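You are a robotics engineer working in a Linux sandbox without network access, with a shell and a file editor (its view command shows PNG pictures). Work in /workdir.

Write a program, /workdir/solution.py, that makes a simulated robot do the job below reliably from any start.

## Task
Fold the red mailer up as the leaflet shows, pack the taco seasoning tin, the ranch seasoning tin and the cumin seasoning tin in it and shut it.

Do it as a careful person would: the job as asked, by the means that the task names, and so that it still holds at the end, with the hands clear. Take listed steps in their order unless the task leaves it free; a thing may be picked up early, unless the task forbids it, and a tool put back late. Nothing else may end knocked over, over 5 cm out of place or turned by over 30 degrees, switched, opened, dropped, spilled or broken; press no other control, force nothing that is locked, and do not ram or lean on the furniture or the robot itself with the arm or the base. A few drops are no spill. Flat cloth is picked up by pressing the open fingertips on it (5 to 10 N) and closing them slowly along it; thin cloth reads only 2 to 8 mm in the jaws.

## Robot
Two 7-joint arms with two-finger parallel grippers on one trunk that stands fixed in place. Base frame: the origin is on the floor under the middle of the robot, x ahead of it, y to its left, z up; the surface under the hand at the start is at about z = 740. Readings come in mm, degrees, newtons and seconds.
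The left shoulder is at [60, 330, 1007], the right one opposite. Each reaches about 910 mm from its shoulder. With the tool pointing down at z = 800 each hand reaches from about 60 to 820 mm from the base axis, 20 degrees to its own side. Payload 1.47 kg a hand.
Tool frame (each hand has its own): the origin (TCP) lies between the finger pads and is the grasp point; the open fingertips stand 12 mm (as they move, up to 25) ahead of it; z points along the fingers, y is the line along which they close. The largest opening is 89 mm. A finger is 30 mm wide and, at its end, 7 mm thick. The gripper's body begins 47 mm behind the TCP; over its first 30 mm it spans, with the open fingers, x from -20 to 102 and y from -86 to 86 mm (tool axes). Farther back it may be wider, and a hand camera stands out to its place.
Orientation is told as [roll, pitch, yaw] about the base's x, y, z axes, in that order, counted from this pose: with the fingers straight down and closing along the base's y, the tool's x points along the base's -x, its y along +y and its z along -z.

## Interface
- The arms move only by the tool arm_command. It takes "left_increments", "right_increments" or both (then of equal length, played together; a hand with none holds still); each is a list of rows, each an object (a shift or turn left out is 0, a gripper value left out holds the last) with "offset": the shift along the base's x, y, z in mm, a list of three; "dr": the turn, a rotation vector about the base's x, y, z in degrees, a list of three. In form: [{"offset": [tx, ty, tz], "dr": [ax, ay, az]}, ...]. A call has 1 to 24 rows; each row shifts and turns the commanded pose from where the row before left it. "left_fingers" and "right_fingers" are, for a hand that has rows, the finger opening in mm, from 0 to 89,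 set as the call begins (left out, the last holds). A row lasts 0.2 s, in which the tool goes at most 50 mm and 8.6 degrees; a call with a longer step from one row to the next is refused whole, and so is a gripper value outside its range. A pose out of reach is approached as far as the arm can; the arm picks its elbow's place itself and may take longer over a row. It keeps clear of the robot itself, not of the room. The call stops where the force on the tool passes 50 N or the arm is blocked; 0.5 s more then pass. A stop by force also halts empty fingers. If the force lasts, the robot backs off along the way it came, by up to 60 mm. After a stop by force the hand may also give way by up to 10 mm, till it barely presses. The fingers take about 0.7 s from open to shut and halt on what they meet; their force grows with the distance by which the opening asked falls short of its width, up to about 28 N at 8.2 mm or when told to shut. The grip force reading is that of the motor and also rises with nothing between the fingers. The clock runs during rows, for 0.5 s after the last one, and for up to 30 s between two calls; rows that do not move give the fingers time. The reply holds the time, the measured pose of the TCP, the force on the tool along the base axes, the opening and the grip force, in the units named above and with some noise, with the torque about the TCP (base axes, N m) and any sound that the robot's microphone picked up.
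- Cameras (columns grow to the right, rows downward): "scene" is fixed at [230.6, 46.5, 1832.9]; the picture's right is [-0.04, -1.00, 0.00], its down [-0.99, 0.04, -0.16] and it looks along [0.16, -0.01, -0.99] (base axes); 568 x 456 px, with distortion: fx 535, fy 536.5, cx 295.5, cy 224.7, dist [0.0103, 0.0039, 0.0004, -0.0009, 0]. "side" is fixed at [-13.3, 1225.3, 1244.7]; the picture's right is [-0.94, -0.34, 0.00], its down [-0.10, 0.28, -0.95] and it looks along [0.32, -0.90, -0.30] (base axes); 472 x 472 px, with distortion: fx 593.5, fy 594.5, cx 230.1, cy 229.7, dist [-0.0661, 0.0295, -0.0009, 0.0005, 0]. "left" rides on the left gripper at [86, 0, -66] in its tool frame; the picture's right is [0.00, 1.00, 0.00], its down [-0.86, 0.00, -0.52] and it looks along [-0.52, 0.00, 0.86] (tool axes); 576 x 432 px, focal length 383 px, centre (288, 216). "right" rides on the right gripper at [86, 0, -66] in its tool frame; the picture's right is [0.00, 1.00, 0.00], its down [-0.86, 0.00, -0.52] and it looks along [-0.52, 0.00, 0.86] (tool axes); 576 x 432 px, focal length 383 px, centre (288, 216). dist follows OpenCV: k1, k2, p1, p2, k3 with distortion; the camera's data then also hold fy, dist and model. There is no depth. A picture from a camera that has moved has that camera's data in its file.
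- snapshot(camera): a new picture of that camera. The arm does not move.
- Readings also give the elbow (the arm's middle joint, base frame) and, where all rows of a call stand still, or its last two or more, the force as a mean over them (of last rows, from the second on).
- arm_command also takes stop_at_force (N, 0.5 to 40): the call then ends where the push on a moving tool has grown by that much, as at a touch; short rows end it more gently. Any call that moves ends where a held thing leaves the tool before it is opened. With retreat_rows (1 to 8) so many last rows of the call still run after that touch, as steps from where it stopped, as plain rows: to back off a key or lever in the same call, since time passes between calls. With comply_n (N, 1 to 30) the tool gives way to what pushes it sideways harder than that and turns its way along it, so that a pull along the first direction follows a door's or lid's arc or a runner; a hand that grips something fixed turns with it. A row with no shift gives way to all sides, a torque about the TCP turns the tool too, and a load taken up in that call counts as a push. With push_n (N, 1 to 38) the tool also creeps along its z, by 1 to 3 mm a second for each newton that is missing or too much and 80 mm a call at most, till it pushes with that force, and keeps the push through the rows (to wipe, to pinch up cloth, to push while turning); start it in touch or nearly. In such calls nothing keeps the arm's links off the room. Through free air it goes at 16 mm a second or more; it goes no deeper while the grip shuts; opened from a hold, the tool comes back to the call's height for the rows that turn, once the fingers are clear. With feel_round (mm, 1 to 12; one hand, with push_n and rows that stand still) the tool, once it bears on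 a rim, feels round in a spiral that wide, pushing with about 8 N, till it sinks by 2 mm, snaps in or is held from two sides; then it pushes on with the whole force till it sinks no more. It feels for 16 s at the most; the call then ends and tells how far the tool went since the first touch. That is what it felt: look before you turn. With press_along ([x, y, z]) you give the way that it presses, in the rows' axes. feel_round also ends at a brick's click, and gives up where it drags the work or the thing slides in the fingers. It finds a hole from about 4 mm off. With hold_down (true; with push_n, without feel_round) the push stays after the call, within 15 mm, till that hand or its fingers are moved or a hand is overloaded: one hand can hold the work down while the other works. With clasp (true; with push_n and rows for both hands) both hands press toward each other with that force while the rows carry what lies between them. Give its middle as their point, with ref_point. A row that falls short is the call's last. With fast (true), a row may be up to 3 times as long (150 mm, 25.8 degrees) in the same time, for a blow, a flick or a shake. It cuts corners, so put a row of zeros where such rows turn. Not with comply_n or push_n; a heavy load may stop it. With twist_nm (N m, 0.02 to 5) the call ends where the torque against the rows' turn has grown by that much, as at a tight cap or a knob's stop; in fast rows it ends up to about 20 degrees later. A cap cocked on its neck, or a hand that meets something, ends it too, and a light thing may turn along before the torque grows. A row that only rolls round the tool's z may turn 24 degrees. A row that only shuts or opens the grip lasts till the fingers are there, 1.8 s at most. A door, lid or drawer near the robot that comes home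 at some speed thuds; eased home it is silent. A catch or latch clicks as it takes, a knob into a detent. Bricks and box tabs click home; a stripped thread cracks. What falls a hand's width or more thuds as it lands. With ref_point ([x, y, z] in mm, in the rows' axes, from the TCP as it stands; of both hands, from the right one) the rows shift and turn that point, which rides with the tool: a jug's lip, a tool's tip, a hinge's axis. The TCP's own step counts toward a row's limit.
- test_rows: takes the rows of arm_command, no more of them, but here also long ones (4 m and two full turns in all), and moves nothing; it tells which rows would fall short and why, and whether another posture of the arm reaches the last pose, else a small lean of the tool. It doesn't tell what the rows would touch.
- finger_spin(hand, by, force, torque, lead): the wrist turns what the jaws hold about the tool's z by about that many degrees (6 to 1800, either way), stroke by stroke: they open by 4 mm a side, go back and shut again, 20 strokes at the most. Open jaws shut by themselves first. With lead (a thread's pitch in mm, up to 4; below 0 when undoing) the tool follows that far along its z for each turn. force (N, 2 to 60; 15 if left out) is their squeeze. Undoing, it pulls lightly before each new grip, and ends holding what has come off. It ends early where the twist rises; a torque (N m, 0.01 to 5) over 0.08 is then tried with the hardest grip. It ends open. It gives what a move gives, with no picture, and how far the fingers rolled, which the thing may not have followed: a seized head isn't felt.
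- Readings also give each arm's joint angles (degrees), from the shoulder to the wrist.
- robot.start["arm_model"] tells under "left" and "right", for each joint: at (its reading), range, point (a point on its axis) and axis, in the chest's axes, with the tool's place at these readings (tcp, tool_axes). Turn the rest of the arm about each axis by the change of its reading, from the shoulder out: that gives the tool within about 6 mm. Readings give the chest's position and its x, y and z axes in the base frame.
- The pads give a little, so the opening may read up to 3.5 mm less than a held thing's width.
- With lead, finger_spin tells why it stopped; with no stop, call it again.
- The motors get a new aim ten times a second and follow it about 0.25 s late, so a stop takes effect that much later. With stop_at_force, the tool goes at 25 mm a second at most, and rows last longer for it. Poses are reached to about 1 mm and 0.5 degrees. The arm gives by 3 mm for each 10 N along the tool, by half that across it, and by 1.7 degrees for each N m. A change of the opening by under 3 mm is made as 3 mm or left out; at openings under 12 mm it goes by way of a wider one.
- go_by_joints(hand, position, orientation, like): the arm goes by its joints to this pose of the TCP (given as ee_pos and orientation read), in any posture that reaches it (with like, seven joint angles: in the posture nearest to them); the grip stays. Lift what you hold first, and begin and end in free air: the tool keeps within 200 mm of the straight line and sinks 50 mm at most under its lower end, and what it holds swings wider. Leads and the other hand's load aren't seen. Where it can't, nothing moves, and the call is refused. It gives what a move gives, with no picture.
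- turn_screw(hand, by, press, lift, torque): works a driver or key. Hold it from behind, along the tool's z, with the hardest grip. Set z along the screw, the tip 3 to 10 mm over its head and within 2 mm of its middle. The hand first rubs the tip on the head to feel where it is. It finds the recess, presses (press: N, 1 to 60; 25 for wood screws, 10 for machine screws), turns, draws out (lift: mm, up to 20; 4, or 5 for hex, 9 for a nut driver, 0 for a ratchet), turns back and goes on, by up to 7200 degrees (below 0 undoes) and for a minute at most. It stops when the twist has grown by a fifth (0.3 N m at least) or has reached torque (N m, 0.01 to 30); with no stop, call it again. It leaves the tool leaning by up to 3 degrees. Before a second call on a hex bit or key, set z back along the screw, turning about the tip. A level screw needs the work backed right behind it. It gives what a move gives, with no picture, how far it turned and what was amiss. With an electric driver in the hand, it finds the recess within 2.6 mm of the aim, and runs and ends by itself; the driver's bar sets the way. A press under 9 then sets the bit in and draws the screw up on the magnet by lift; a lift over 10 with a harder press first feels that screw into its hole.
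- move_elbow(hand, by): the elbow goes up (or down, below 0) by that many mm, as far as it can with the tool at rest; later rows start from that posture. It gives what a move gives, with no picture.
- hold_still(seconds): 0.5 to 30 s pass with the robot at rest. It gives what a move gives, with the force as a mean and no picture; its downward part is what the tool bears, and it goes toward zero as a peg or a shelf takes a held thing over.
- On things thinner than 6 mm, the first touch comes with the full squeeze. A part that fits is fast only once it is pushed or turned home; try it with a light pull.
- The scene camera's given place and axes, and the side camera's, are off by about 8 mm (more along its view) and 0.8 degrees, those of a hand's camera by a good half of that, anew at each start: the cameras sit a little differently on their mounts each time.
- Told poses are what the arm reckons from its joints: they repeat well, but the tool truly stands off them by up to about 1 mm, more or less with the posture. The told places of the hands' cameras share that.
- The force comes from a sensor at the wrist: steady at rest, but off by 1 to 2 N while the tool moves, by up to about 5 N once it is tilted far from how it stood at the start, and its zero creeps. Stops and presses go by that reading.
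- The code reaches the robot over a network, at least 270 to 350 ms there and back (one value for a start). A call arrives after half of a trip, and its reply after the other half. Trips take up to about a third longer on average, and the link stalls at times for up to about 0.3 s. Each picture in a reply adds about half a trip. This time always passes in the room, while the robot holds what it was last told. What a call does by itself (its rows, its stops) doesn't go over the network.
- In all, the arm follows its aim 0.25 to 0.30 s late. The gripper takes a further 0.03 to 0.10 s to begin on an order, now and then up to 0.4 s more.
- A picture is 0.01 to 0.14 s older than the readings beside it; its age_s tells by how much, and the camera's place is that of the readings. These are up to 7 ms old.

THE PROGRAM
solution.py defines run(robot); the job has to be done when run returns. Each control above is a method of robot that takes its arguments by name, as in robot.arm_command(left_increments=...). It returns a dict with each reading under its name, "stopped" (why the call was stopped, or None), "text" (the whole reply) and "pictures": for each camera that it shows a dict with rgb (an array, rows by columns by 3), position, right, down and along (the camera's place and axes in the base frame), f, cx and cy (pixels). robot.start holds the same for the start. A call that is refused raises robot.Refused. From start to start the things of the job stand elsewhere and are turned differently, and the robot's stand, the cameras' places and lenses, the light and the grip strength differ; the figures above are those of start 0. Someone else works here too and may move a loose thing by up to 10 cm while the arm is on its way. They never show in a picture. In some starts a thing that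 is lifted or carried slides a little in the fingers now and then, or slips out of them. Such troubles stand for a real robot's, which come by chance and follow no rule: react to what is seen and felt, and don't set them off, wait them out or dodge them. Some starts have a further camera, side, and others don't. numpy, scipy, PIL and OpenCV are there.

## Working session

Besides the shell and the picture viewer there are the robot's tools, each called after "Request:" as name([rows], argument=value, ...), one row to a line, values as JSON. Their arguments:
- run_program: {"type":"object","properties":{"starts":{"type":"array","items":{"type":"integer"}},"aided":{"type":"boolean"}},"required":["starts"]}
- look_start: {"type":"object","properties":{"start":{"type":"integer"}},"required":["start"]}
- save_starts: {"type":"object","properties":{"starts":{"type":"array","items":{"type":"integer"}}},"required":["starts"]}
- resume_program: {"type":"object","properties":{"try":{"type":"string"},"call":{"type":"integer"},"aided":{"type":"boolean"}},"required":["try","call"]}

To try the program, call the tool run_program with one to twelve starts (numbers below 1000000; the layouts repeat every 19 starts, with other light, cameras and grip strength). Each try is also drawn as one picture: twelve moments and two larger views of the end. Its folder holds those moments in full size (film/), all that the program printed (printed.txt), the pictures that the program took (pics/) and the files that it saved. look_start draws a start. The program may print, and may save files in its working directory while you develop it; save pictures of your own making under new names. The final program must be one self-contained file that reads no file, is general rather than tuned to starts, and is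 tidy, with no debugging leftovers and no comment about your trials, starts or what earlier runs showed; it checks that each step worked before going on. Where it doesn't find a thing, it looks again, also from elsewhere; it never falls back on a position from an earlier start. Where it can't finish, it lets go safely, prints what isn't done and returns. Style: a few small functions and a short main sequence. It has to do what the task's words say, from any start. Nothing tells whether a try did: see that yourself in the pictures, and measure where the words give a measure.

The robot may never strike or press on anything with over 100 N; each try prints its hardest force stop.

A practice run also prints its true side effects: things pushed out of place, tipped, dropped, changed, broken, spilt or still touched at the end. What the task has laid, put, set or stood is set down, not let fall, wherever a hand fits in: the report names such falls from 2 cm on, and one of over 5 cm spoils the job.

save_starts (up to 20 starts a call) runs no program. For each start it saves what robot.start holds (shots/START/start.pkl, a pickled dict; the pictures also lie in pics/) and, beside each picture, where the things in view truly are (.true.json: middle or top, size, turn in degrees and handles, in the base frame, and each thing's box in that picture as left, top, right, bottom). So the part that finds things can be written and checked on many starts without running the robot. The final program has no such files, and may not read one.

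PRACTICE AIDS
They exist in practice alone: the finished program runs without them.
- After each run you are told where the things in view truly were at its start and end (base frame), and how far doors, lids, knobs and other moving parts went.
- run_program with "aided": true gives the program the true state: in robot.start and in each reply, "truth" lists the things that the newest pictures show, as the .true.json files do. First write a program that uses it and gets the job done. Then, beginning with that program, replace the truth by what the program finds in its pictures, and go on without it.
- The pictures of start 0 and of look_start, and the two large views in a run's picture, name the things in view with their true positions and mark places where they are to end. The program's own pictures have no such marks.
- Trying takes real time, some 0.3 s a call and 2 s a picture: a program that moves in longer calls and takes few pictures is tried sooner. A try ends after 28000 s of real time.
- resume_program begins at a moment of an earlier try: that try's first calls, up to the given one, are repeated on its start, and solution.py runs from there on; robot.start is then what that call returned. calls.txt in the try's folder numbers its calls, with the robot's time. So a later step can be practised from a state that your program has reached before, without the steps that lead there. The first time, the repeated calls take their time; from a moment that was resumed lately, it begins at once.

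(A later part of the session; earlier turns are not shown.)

```bash
cd /workdir && cat see.py; echo ------; cat dbg.py; echo ------; cat e.py; echo -----; cat mk.sh
```

```text
# ---------------------------------------------------------------- the mailer's shape

def rect(u0, u1, v0, v1):
    return [(u0, v0), (u1, v0), (u1, v1), (u0, v1)]


def mirrored(half):
    return half + [(-u, v) for u, v in half[::-1]]


def cut_blank():
    """Each panel of the flat blank: its parent, a point of its crease, the way it points and its convex pieces."""
    panels = {'base': (None, (0, HALF_V), (0, -1), [rect(-103.3, 103.3, -HALF_V, HALF_V)]),
              'front': ('base', (0, -HALF_V), (0, -1), [rect(-100, 100, -113, -HALF_V), rect(-100, -11, -124, -113), rect(11, 100, -124, -113)]),
              'back': ('base', (0, HALF_V), (0, 1), [rect(-100, 100, HALF_V, 124.8)]),
              'lid': ('back', (0, 124.4), (0, 1), [rect(-93, 93, 124.4, 245)]),
              'tuck': ('lid', (0, 244), (0, 1), [mirrored([(87.3, 244), (87.3, 283), (84, 292.3), (78, 298.2), (68, 301.6)])])}
    ear = [(100, 64.5), (154, 64.5), (157.2, 68), (157.2, 106.6), (131.8, 120.6), (100, 122.5)]
    wing = [(92, 128), (105.5, 132.3), (118.4, 141.2), (130.6, 155), (146.2, 179.5), (146.2, 219.6), (92, 238.4)]
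    for side, name in NAME.items():
        for part, parent, u, pieces in (('front ear', 'front', 100, [[(u, -v) for u, v in ear]]), ('back ear', 'back', 100, [ear]),
                                        ('wing', 'lid', 92, [wing]), ('wall', 'base', 103.3, [rect(103.3, 167.3, -62.8, 62.8)]),
                                        ('top', name + ' wall', 166.4, [rect(166.4, 173.1, -58.7, 58.7)]),
                                        ('flap', name + ' top', 173.1, [[(173.1, -58.5), (234.7, -55.5), (234.7, 55.5), (173.1, 58.5)]])):
            panels[f'{name} {part}'] = parent, (u * side, 0), (side, 0), [np.array(piece) * (side, 1) for piece in pieces]
    return panels


class Shape:
    """The mailer as hinged panels. Its state is x, y, yaw and then each panel's angle."""

    def __init__(self):
        self.panels = cut_blank()
        self.names = list(self.panels)
        self.moves = np.eye(len(self.names), dtype=bool)
        self.pieces, edges = [], []
        for k, (parent, _, _, pieces) in enumerate(self.panels.values()):
            if parent:
                self.moves[k] |= self.moves[self.names.index(parent)]
            for piece in pieces:
                corners = np.c_[piece, np.zeros(len(piece))]
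                self.pieces.append((k, ConvexHull(np.r_[corners, corners + Z * CARD]).equations.round(6)))
                for a, b in zip(corners, np.roll(corners, 1, 0)):
                    n = int(np.linalg.norm(b - a) // 4) + 1
                    points = a + np.outer(np.arange(n) + .5, b - a) / n
                    edges += [np.r_[k, p + Z * z, unit(b - a), p + Z * (z - HINGE) - corners.mean(0)] for p in points for z in (0, CARD)]
        self.pieces = [(k, np.unique(planes, axis=0)) for k, planes in self.pieces]
        edges = np.array(edges)
        self.owner, self.edges = edges[:, 0].astype(int), edges[:, 1:].reshape(-1, 3, 3)

    def place(self, state):
        self.origin = vec(*state[:2], TABLE)
        frames, self.creases = {None: (turn(Z, state[2]), self.origin)}, []
        for (name, (parent, point, way, _)), angle in zip(self.panels.items(), state[3:]):
            (R, t), point, axis = frames[parent], vec(*point, HINGE), vec(way[1], -way[0], 0)
            folded = R @ turn(axis, angle)
            frames[name] = folded, t + (R - folded) @ point
            self.creases.append((R @ point + t, R @ axis))
        self.R, self.t = (np.array([frames[name][i] for name in self.names]) for i in (0, 1))
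        return self

    def covers(self, eye, rays):
        hit = np.zeros(len(rays), bool)
        for k, planes in self.pieces:
            normals = planes[:, :3] @ self.R[k].T
            rate = normals @ rays.T + 1e-12
            reach = (normals @ (self.t[k] - eye) - planes[:, 3])[:, None] / rate
            hit |= np.where(rate < 0, reach, 0).max(0) < np.where(rate > 0, reach, np.inf).min(0)
        return hit

    def outline(self, eye):
        """The points of the outline as seen from eye, their outward normals and their panels."""
        points, along, out = np.einsum('nij,nkj->kni', self.R[self.owner], self.edges)
        points = points + self.t[self.owner]
        normals = units(np.cross(points - eye, along))
        normals *= np.sign((normals * out).sum(1))[:, None]
        free = ~self.covers(eye, points + .1 * normals - eye)
        return points[free], normals[free], self.owner[free]

    def slopes(self, points, normals, owner):
        """How far these points move along their normals for a unit of each part of the state."""
        swing = [np.cross(points - point, normals) @ axis for point, axis in [(self.origin, Z)] + self.creases]
        return np.c_[normals[:, :2], np.radians(swing).T * np.c_[np.ones(len(owner)), self.moves[owner]]]


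# ---------------------------------------------------------------- pictures

class View:
    """A picture, its colours balanced, with its camera. The camera's errors are shared by all its views."""

    def __init__(self, picture, gain, error):
        self.picture, self.error = picture, error
        self.rgb = cv2.GaussianBlur(np.asarray(picture['rgb'], np.float32) * gain, (0, 0), .7)
        self.K = np.array([[picture['f'], 0, picture['cx']], [0, picture.get('fy', picture['f']), picture['cy']], [0, 0, 1.]])
        self.dist = np.array(picture.get('dist', np.zeros(5)), float)
        self.told = np.array([picture[k] for k in ('right', 'down', 'along')], float).T
        self.hsv = cv2.cvtColor(self.rgb + 4, cv2.COLOR_RGB2HSV)
        self.red = self.coloured(-2, 13, .35)
        self.trace()

    def coloured(self, hue, spread, saturation):
        return (np.abs(wrap(self.hsv[..., 0] - hue)) < spread) & (self.hsv[..., 1] > saturation)

    def eye(self):
        return self.picture['position'] + self.told @ self.error[:3]

    def axes(self):
        return self.told @ Rotation.from_rotvec(self.error[3:], degrees=True).as_matrix()

    def sights(self, pixels):
        flat = cv2.undistortPoints(np.reshape(pixels, (-1, 1, 2)).astype(float), self.K, self.dist)[:, 0]
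        return units(np.c_[flat, np.ones(len(flat))])

    def on_plane(self, pixels, z):
        rays = self.sights(pixels) @ self.axes().T
        return self.eye() + rays * (TABLE + z - self.eye()[2]) / rays[:, 2:]

    def pixels(self, points):
        p = (points - self.eye()) @ self.axes()
        x, y = np.moveaxis(np.clip(p[..., :2] / np.maximum(p[..., 2:], 1), -2, 2), -1, 0)
        (k1, k2, p1, p2, _), r = self.dist, x * x + y * y
        bent = 1 + r * (k1 + r * k2) + 2 * (p1 * y + p2 * x)
        return np.stack([x * bent + p2 * r, y * bent + p1 * r], -1) * self.K.diagonal()[:2] + self.K[:2, 2]

    def trace(self):
        """Find the outline of all that is red, to a fraction of a pixel."""
        outlines, _ = cv2.findContours(self.red.astype(np.uint8), cv2.RETR_EXTERNAL, cv2.CHAIN_APPROX_NONE)
        at = np.concatenate([np.full((1, 2), -9.)] + [o[::2, 0] for o in outlines if len(o) > 30])
        pale = self.rgb @ np.float32([-.3, 1, 0])
        normal = units(np.stack([sample(cv2.Sobel(pale, -1, *d, ksize=5), at[None])[0] for d in ((1, 0), (0, 1))], 1))
        for _ in range(3):
            across = sample(pale, at[:, None] + np.linspace(-3, 3, 13)[:, None] * normal[:, None])
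            inside, outside = across[:, :2].mean(1), across[:, -2:].mean(1)
            share = np.clip((outside - across.T) / np.maximum(outside - inside, 1), 0, 1).mean(0)
            at = at + (share[:, None] - .5) * 6.5 * normal
        good = (outside > 2 * np.maximum(inside, 12)) & (at > 3).all(1) & (at < np.array(self.red.shape[::-1]) - 4).all(1)
        rays = self.sights(at)
        self.rays, self.normals = rays[good], units(self.sights(at + normal) - rays)[good]


def sample(image, pixels, outside=0):
    return cv2.remap(image, pixels.astype(np.float32), None, cv2.INTER_LINEAR, borderValue=(outside,) * 3)


def white_balance(picture):
    rgb = np.asarray(picture['rgb'], np.float32).reshape(-1, 3) + 1
    grey = np.median(rgb[(rgb.min(1) > .65 * rgb.max(1)) & (rgb.max(1) < 250)], 0)
    return grey.mean() / grey


def ground(x, y, z=0):
    return np.stack(np.broadcast_arrays(np.asarray(x)[:, None], y, TABLE + z), -1)


def match(view, shape, width):
    """Pair the picture's outline with the shape's: the pairs' gaps in mm, their weights and slopes."""
    eye, axes = view.eye(), view.axes()
    points, normals, owner = shape.outline(eye)
    rays, bend = view.rays @ axes.T, 2 * width / np.linalg.norm(shape.origin - eye)
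    _, k = cKDTree(np.c_[units(points - eye), normals * bend]).query(np.c_[rays, view.normals @ axes.T * bend])
    points, normals, owner = points[k], normals[k], owner[k]
    depth = np.linalg.norm(points - eye, axis=1)
    pixel, miss = depth / view.K[0, 0], eye + rays * depth[:, None] - points
    gaps = (miss * normals).sum(1)
    far = np.hypot(gaps, np.maximum(np.linalg.norm(miss, axis=1) - np.abs(gaps) - 3, 0)) / np.hypot(width, pixel)
    fits = np.maximum(1 - far ** 2, 0) ** 2 * ((view.normals @ axes.T * normals).sum(1) > .6)
    camera = -np.c_[normals @ view.told, np.radians(np.cross(points - eye, normals) @ axes)]
    return gaps, fits * pixel * 2.2, 1 / (20 * (.25 + .1 * pixel ** 2)), shape.slopes(points, normals, owner), camera


def fit(shape, views, prior, doubt, widths=(24, 16, 10, 7, 5, 3.5, 2.5, 2), errors=()):
    """The state whose outline fits the views best, and the length of outline that it explains.
    errors lists camera errors, each with its doubt, that are to be fitted too."""
    prior = np.concatenate([prior] + [np.zeros(6)] * len(errors))
    stiff = np.concatenate([doubt] + [d for _, d in errors]) ** -2.
    n = len(doubt)
    state = np.concatenate([prior[:n]] + [e for e, _ in errors])
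    for width in widths:
        shape.place(state)
        H, g, length = np.diag(stiff), stiff * (prior - state), 0
        for view in views:
            gaps, lengths, trust, slopes, camera = match(view, shape, width)
            J = np.concatenate([slopes] + [camera * (e is view.error) for e, _ in errors], 1)
            weighed = J.T * lengths * trust / max(1, width / 6) ** 2
            H, g, length = H + weighed @ J, g + weighed @ gaps, length + lengths.sum()
        state = state + np.linalg.solve(H, g)
        for k, (error, _) in enumerate(errors):
            error[:] = state[n + 6 * k:][:6]
    return state[:n], length


def search(shape, view, state, reach, yaws, cell=5.):
    """The shift and turn of a state that lays its outline best on what is red in a view."""
    near, wide = np.arange(-340, 341, cell), np.arange(-340 - reach, 341 + reach, cell)
    red = sample(view.red.astype(np.float32), view.pixels(ground(state[0] + wide, state[1] + wide)))
    rays = ground(state[0] + near, state[1] + near).reshape(-1, 3) - view.eye()
    inside = shape.place(state).covers(view.eye(), rays).reshape(len(near), -1).astype(np.float32)
    pattern, middle = 2 * inside - cv2.dilate(inside, np.ones((13, 13))), len(near) // 2
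    found = []
    for yaw in yaws:
        turned = cv2.warpAffine(pattern, cv2.getRotationMatrix2D((middle, middle), yaw, 1), pattern.shape)
        _, score, _, (j, i) = cv2.minMaxLoc(cv2.matchTemplate(red, turned, cv2.TM_CCORR))
        found.append((score, i * cell - reach, j * cell - reach, yaw))
    return np.r_[state[:3] + max(found)[1:], state[3:]]


def tin_outline(view, xy):
    rim = np.array([(*(xy + TIN_RADIUS * vec(*cs(a))), TABLE + z) for a in range(0, 360, 15) for z in (0, TIN_HEIGHT)])
    return hull_of(view.pixels(rim))


def hull_of(pixels):
    """The middle and the area of the pixels' convex hull."""
    m = cv2.moments(cv2.convexHull(np.float32(pixels)))
    return vec(m['m10'], m['m01']) / max(m['m00'], 1), m['m00']


def spot_tin(view, name, edge):
    """How fully a view shows this tin on the table (0 to 1), and where."""
    mask = cv2.morphologyEx(view.coloured(*TINS[name]).astype(np.uint8), cv2.MORPH_CLOSE, np.ones((5, 5)))
    found = [(0, (0, 0))]
    for blob in cv2.findContours(mask, cv2.RETR_EXTERNAL, cv2.CHAIN_APPROX_NONE)[0]:
        middle, area = hull_of(blob[:, 0])
        xy = view.on_plane(middle, TIN_HEIGHT / 2)[0, :2]
        if area > 25 and edge < xy[0] < edge + 620 and abs(xy[1]) < 650:
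            expected, full = tin_outline(view, xy)
            xy = 2 * xy - view.on_plane(expected, TIN_HEIGHT / 2)[0, :2]
            ratio = (area + len(blob) / 2) / max(full, 1)
            found.append((min(ratio, 1 / ratio) * (cv2.contourArea(blob) > .5 * area), tuple(xy)))
    return max(found)


def table_edge(views):
    """The x of the table's near edge: the farthest line along which the picture turns from darker to pale."""
    x, y, votes, seen = np.arange(150, 420, 2.), np.arange(-450, 451, 6.), 0, 0
    for view in views:
        pixels = view.pixels(ground(x, y))
        blue = np.log(sample(view.rgb, pixels, np.nan)[..., 2] + 8)
        red = cv2.dilate(sample(view.red.astype(np.float32), pixels), np.ones((9, 3)))[3:-3] > 0
        rise = np.where(red, np.nan, blue[6:] - blue[:-6])
        votes, seen = votes + (rise > .12).sum(1), seen + np.isfinite(rise).sum(1)
    share = np.convolve(votes / np.maximum(seen, 60) > .4, np.ones(4), 'same')
    if share.max() < 4:
        raise Failed("the table's edge was not found")
    return x[3:-3][share == 4].max() - 3
------


# ---- debugging aids
import time
T0=time.time(); CALLS=[0]
SHORT={'back wall':'B','front wall':'F','lid':'Lid','tuck flap':'T','outer wall':'o','wall top':'t','inner wall':'i','back ear':'be','front ear':'fe','lid wing':'w'}
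def _note(s):
    CALLS[0]+=1
    x=[l for l in s.last['text'].split('\n') if l and 'joints allow' not in l and not l.startswith(('t:','left_','right_','chest','truth'))]
    x=[l for l in x if not l.startswith('stops so far')]
    x+=[f'{k}={v}' for k,v in s.last.items() if k not in s.robot.start and k!='truth' and 'mean force' not in k and 'joints allow' not in k and not k.startswith('stop') and 'reach' not in k]
    if x: print('   TEXT',' | '.join(x)[:230])
    s.tr={t['name']:t for t in s.last.get('truth',[])} or getattr(s,'tr',{})
Bot.note=_note
def truth(b):
    if not hasattr(b,'tr'): b.tr={t['name']:t for t in b.last.get('truth',[])}
    return b.tr
def snap(b,c='scene'):
    r=b.robot.snapshot(camera=c); CALLS[0]+=1
    if 'truth' in r: b.tr={t['name']:t for t in r['truth']}
    return r['pictures'][c]
def log(b,tag,*hands):
    f=lambda v:'('+','.join('%.1f'%x for x in v)+')'; o=[]; B=b.box
    for n,t in sorted(truth(b).items()):
        if 'now' in t and abs(t['now'])>1:
            n=n[11:]; p=''
            for k in('left ','right '):
                if n.startswith(k): p=k[0].upper(); n=n[len(k):]
            o.append(f"{p}{SHORT[n]}={t['now']:.0f}")
    if B and 'red mailer back wall' not in truth(b): o.append('B~%.0f'%back_angle(b))
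    for k in('left','right'):
        w=truth(b).get(f'red mailer {k} inner wall')
        if B and w and w['now']>5 and 'handles' in w:
            d=B.local(w['handles'][0])-B.local(w['pivot']); o.append('%ssum~%.0f@%.0f'%(k[0].upper(),heading((d[0]*(1 if k=='right' else -1),d[2]))%360,B.local(w['pivot'])[2]))
    m=truth(b).get('red mailer')
    if m and B:
        d=B.local(m['centre'])-Z
        if abs(d).max()>1.5 or abs(wrap(m['yaw']-B.yaw))>.6 or m['tilt']: o.append('box%s/%.0f/t%s'%(np.round(d).astype(int),wrap(m['yaw']-B.yaw),m['tilt']))
    for h in b.hands.values():
        q=h.read('joint angles')
        if abs(q[6])>160 or abs(q[5])<15 or q[3]>172 or abs(q[4])>160: o.append(h.name[0]+'q'+str(q.round().astype(int).tolist()))
    print(CALLS[0],'%.0fs'%b.last['t'],tag,*[f"{h.name[0].upper()}{f(B.local(h.tip()))}F{f(h.force()@B.axes)}" for h in hands],*o)
def true_box(b):
    m=truth(b)['red mailer']; b.box=Frame(*m['centre'][:2],m['yaw'])
def ang(b,n): return truth(b).get('red mailer '+n,{}).get('now')
def back_angle(b):
    T=truth(b)
    if 'red mailer back wall' in T: return T['red mailer back wall']['now']
    for n in ('lid','left lid wing','right lid wing','tuck flap'):
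        if 'red mailer '+n in T:
            p=b.box.local(T['red mailer '+n]['centre']); return heading((p[1]-61.5,p[2]-1.5))
    return 70.
------


def run(robot):
    bot = Bot(robot)
    left, right = bot.hands[LEFT], bot.hands[RIGHT]
    true_box(bot)
    lean_lid(bot, RIGHT)
    true_box(bot)
    ease_walls(bot, LEFT, vec(0, 0, 0))
    true_box(bot)
    finish_ear(bot, LEFT)
    true_box(bot)
    if not fold_side(bot, LEFT):
        return
    true_box(bot)
    clamp_wall(bot, LEFT)
    true_box(bot)
    finish_ear(bot, RIGHT)
    true_box(bot)
    if not fold_side(bot, RIGHT):
        return
    let_go(bot, LEFT)
    right.free(raised(right.aim, 100), park(right))
    snap(bot)
    true_box(bot)
    for side, tin, spot in ((LEFT, (744, 251), (-36, 26)), (LEFT, (614, 229), (36, 26)), (RIGHT, (521, -308), (0, -19))):
        if side == RIGHT:
            left.free(park(left))
        pack(bot, side, tin, spot)
    right.free(bot.box.pose(pose((250, -40, 170), 0)))
    snap(bot)
    true_box(bot)
    print('PACKED')
    finish(bot)


def finish(bot):
    left, right = bot.hands[LEFT], bot.hands[RIGHT]
    pinch_tuck(bot, LEFT)
    fold_wing(bot, RIGHT)
    left.free(left.aim, raised(left.aim, 70), moved(raised(left.aim, 70), vec(0, 220, 0)), opening=30)
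    right.free(bot.box.pose(pose((190, 60, 270), 0)))
    log(bot, 'handed', left, right)
    true_box(bot)
    pinch_tuck(bot, RIGHT)
    fold_wing(bot, LEFT)
    true_box(bot)
    hold_top(bot, LEFT)
    fold_tuck(bot, RIGHT)
    true_box(bot)
    shut_lid(bot, RIGHT)
    bot.free({h: [at_height(h.aim, 200), park(h)] for h in (right,)})
    bot.last = bot.robot.hold_still(seconds=3); snap(bot)
    log(bot, 'end', left, right)
-----
#!/bin/bash
cd /workdir; cat core.py dbg.py steps.py "$@" > solution.py; python3 -m py_compile solution.py
```

```bash
cd /workdir; echo -----; cat fake.py; echo -----; cat t3.py; cat f.sh; echo ----; cat vt.py; echo ----; cat t7.py; echo ---; cat t9.py; echo ---; cat t10.py; echo; cat m.sh; ls runs | tail -30
```

```text
-----
"""kinematic dry run: checks row limits, reach and joint limits"""
import pickle,sys,json,numpy as np
from scipy.spatial.transform import Rotation as Rot
import lib
class Refused(Exception): pass
class Fake:
    Refused=Refused
    def __init__(s,n,box=None):
        s.start=pickle.load(open(f'shots/{n}/start.pkl','rb')); s.st=dict(s.start); s.t=0; s.n=0
        s.st['truth']=json.load(open(f'shots/{n}/pics/000_scene.true.json'))['things']
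        for t in s.st['truth']:
            if 'now' in t: t['now']=0.
        s.st['truth']+=[{'name':'red mailer back wall',"now":60},{'name':'red mailer front wall',"now":60}]
        if box: s.st['truth'][0].update(centre=[*box[:2],741],yaw=box[2])
        s.start=dict(s.st); s.q={h:np.array(s.st[h+'_joint angles']) for h in('left','right')}; s.mind=1e9
    def arm_command(s,**k):
        s.n+=1; txt=[]; n=max(len(k.get(h+'_increments',[])) for h in s.q); assert 1<=n<=24
        dmin=1e9
        for i in range(n):
            for h in s.q:
                if h+'_increments' not in k: continue
                r=k[h+'_increments'][i]
                assert np.linalg.norm(r['offset'])<=50 and np.linalg.norm(r['dr'])<=8.6,(s.n,r)
                p=np.array(s.st[h+'_ee_pos'])+r['offset']; R=Rot.from_rotvec(r['dr'],degrees=True).as_matrix()@lib.ori2R(s.st[h+'_orientation'])
                s.st[h+'_ee_pos']=p; s.st[h+'_orientation']=lib.R2ori(R)
                s.q[h],e=lib.ik(h,p,R,s.q[h],12)
                q=s.q[h]
                if (abs(q[6])>168 or abs(q[5])<12 or q[3]>177) and not txt: txt.append(f'{h} near limit row {i} {p.round()} {q.round()}')
                if e>3 and not txt: txt.append(f'{h} short {e:.0f} row {i} {p.round()} {s.q[h].round()}')
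            P={h:lib.fk(h,s.q[h])[2] for h in s.q}
            seg=lambda P:np.vstack([np.linspace(P[3],P[4],8),np.linspace(P[4],P[6],4)])
            dmin=min(dmin,np.linalg.norm(seg(P['left'])[:,None]-seg(P['right'])[None],axis=2).min())
        if dmin<128: txt.append(f'arms {dmin:.0f} '+' '.join(str(P[h][[3,4,6]].round().astype(int).tolist()) for h in P))
        for h in s.q:
            if h+'_fingers' in k: s.st[h+'_width']=k[h+'_fingers']
            s.st[h+'_joint angles']=list(s.q[h])
        s.t+=n*.2+.9; s.st.update(t=s.t,text='\n'.join(txt),stopped=None); return dict(s.st)
    def snapshot(s,camera): s.t+=.5; return dict(s.st,pictures={camera:s.start['pictures'].get(camera)})
    def hold_still(s,seconds): s.t+=seconds; return dict(s.st)
if __name__=='__main__':
    import solution
    solution.log=lambda b,tag,*h: print(tag,'%.0f'%b.last['t'],end='; ')
    solution.press=lambda b,hs,n,gap=5,*a,**k: [h.shift(-solution.Z*gap) for h in hs]
    solution.run(Fake(int(sys.argv[1]),eval(sys.argv[2]) if len(sys.argv)>2 else None))
-----
import sys,numpy as np,fake,solution as S
S.log=lambda b,tag,*h: print(tag,end='; ')
S.bite=lambda h,q,n,N,holder=None: h.go(S.raised(q,30),q)
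S.press=lambda b,hs,n,gap=5,*a,**k: [h.shift(-S.Z*gap) for h in hs]
S.settle=lambda *a: 0
_fs=S.fold_side
S.fold_side=lambda *a: _fs(*a) or True
for n,x in((0,350),(2,443)):
    r=fake.Fake(n,(x,0,-90)); bot=S.Bot(r); S.true_box(bot)
    bot.free({h:[S.park(h)] for h in bot.hands.values()})
    bot.hands[-1].free(bot.box.seen_from(-1).pose(S.pose((100,5,30),180)),bot.box.seen_from(-1).pose(S.pose((100,5,6),270)))
    bot.hands[1].free(bot.box.pose(S.pose((150,-10,30),0)))
    r.start=dict(r.st); S.run(r); print()
for a in "0 (350,0,-90)" "2 (443,0,-90)"; do python3 fake.py $a | sed 's/   TEXT/\nTEXT/g' | grep -v "^$" | cut -c1-${1:-170}; echo; done
----
import json,glob,pickle,time,sys,os
import tools
exec(open('/workdir/core.py').read()+open('/workdir/see.py').read())
shape=Shape()
def truth(n):
    T={}
    for p in glob.glob(f'shots/{n}/pics/*.true.json'):
        for t in json.load(open(p))['things']: T[t['name']]=t
    return T
def draw(v,state,s=2,box=None):
    im=cv2.resize(np.asarray(v.picture['rgb'])[:,:,::-1],None,fx=s,fy=s,interpolation=cv2.INTER_CUBIC)
    P=shape.place(state).outline(v.eye())[0]
    for p in v.pixels(P): cv2.circle(im,tuple(np.round(((p+.5)*s-.5)*16).astype(int).tolist()),12,(255,255,0),-1,cv2.LINE_AA,4)
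    if len(v.rays):
        for p in v.pixels(v.eye()+v.rays@v.axes().T*100): cv2.circle(im,tuple(np.round(((p+.5)*s-.5)*16).astype(int).tolist()),8,(0,255,0),-1,cv2.LINE_AA,4)
    return im
def grid(ims,cols,out='v/a.png'):
    h=max(i.shape[0] for i in ims); w=max(i.shape[1] for i in ims)
    ims=[np.pad(i,((0,h-i.shape[0]),(0,w-i.shape[1]),(0,0))) for i in ims]
    while len(ims)%cols: ims.append(np.zeros_like(ims[0]))
    cv2.imwrite(out,np.vstack([np.hstack(ims[k:k+cols]) for k in range(0,len(ims),cols)]))
FLAT=np.r_[30,30,10,[.01]*17]
SD={'scene':vec(8,8,14,.8,.8,.8),'left':vec(4,4,6,.45,.45,.45),'right':vec(4,4,6,.45,.45,.45)}
----
from vt import *
s=pickle.load(open(f'shots/11/start.pkl','rb')); m=truth(11)['red mailer']
G={c:white_balance(s['pictures'][c]) for c in('scene','left','right')}; E={c:np.zeros(6) for c in G}
V={c:View(s['pictures'][c],G[c],E[c]) for c in G}
tr=np.r_[m['centre'][:2],m['yaw'],np.zeros(17)]
s2,L2=fit(shape,list(V.values()),tr,np.r_[.3,.3,.3,[.01]*17],errors=[(E[c],SD[c]) for c in V],widths=(30,24,16,10,7,5,3.5,2.5,2,2))
print(s2[:3],E)
def state(x,y,yaw,**a):
    st=np.r_[x,y,yaw,np.zeros(17)]; d=np.r_[6,6,3,[.05]*17]
    for k,v in a.items():
        for i,n in enumerate(shape.names):
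            if n.replace(' ','_')==k or n.split(' ',1)[-1].replace(' ','_')==k: st[3+i]=v[0]; d[3+i]=v[1]
    return st,d
up=dict(front=(90,1),back=(90,1),front_ear=(90,1),back_ear=(90,1),wall=(90,.5),top=(90,1),flap=(90,1))
ims=[]
for p,a in (('runs/046_start11/pics/198_scene.png',dict(up,lid=(-5,12))),('runs/046_start11/pics/231_scene.png',dict(up,lid=(-5,12))),('runs/046_start11/pics/288_scene.png',dict(up,lid=(60,15),tuck=(52,10),wing=(92,5))),
   ('runs/028_start11/pics/098_scene.png',dict(front=(90,3),back=(70,15),front_ear=(60,30),back_ear=(60,30),lid=(0,5),wall=(0,10))),
   ('runs/045_start11/pics/163_scene.png',dict(front=(90,3),back=(90,3),front_ear=(90,5),back_ear=(90,5),lid=(-12,5),left_wall=(90,5),left_top=(90,5),left_flap=(90,5))),
   ('runs/045_start11/pics/164_right.png',dict(front=(90,3),back=(90,3),front_ear=(90,5),back_ear=(90,5),lid=(-12,5),left_wall=(90,5),left_top=(90,5),left_flap=(90,5)))):
    c=p.split('_')[-1][:-4]; v=View(tools.load(p),G[c],E[c]); st,d=state(435,0,-90,**a)
    t0=time.process_time(); f,L=fit(shape,[v],st,d)
    print(p,f[:3].round(1),round(L),{n:round(x) for n,x,dd in zip(shape.names,f[3:],d[3:]) if dd>2},round(time.process_time()-t0,2))
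    im=draw(v,f,3 if c=='scene' else 1.2)
    if c=='scene': q=(v.pixels(vec(450,0,800))*3).astype(int); im=im[q[1]-300:q[1]+300,q[0]-340:q[0]+340]
    ims.append(im)
grid(ims,3)
---
from vt import *
cal=pickle.load(open('v/cal.pkl','rb'))
xe=[185,230,330,275,305,283,335,232,232,250,290,268,222,220,282,225,225,205,185]
im=[]
for n in range(19):
    s=pickle.load(open(f'shots/{n}/start.pkl','rb')); T=truth(n); G,E=cal[n]
    V={c:View(s['pictures'][c],G[c],E[c]) for c in G}
    o=[]
    for k in TINS:
        for c,v in V.items():
            q,xy=spot_tin(v,k,xe[n])
            if q: o.append('%s%s %.2f%s'%(k[0],c[0].upper(),q,np.round(xy-np.array(T[k+' seasoning tin']['centre'][:2])).astype(int)))
    x,sh=table_edge([V['scene']])
    print(n,*o)
    row=np.tile((sh*255)[None,:,None],(14,1,3)).astype(np.uint8); row[:3,np.argmin(abs(x-xe[n]))]=(0,0,255)
    im.append(row); im.append(sample(V['scene'].rgb,V['scene'].pixels(ground(x,np.arange(-450,451,18.)))).transpose(1,0,2)[:,:,::-1].clip(0,255).astype(np.uint8))
grid([cv2.resize(np.vstack(im[k:k+2]),None,fx=3,fy=3,interpolation=0) for k in range(0,38,2)],4)
---
from vt import *
cal=pickle.load(open('v/cal.pkl','rb'))
im=[]
for n in range(19):
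    s=pickle.load(open(f'shots/{n}/start.pkl','rb')); T=truth(n); G,E=cal[n]
    V={c:View(s['pictures'][c],G[c],E[c]) for c in G}; v=V['scene']
    e=table_edge([v]); print(n,e,table_edge(V.values()),end='; ')
    x=np.arange(e+680,e-60,-2.5); y=np.arange(520,-520,-2.5)
    o=np.ascontiguousarray(sample(v.rgb,v.pixels(ground(x,y)))[:,:,::-1].clip(0,255).astype(np.uint8))
    for d in(0,450,500,550): cv2.line(o,(0,int((680-d)/2.5)),(999,int((680-d)/2.5)),(255,255,0),1)
    cv2.putText(o,f'{n} {e:.0f}',(4,20),0,.6,(0,255,255),2); im.append(o)
grid(im,5)

#!/bin/bash
# m.sh [cols] [scale] [pattern] [run]: mosaic of the program's own pictures in the last run
d=${4:-$(ls -d runs/* | tail -1)}
python3 -c "
from tools import *
import glob,re
p=[x for x in sorted(glob.glob('$d/pics/*.png')) if '/000_' not in x and re.search('${3:-.}',x.split('/')[-1])]
print([x.split('/')[-1][:-4] for x in p]); mosaic(p,'v/a.png',${1:-3},${2:-0.8})"
023_start0
023_start1
023_start11
024_start0
025_start0
026_start0
026_start11
026_start2
027_start11
027_start2
027_start4
028_start11
029_start11
030_start11
031_start11
032_start11
033_start11
034_start11
035_start11
036_start11
037_start11
038_start11
039_start11
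040_start11
041_start11
042_start11
043_start11
044_start11
045_start11
046_start11
```

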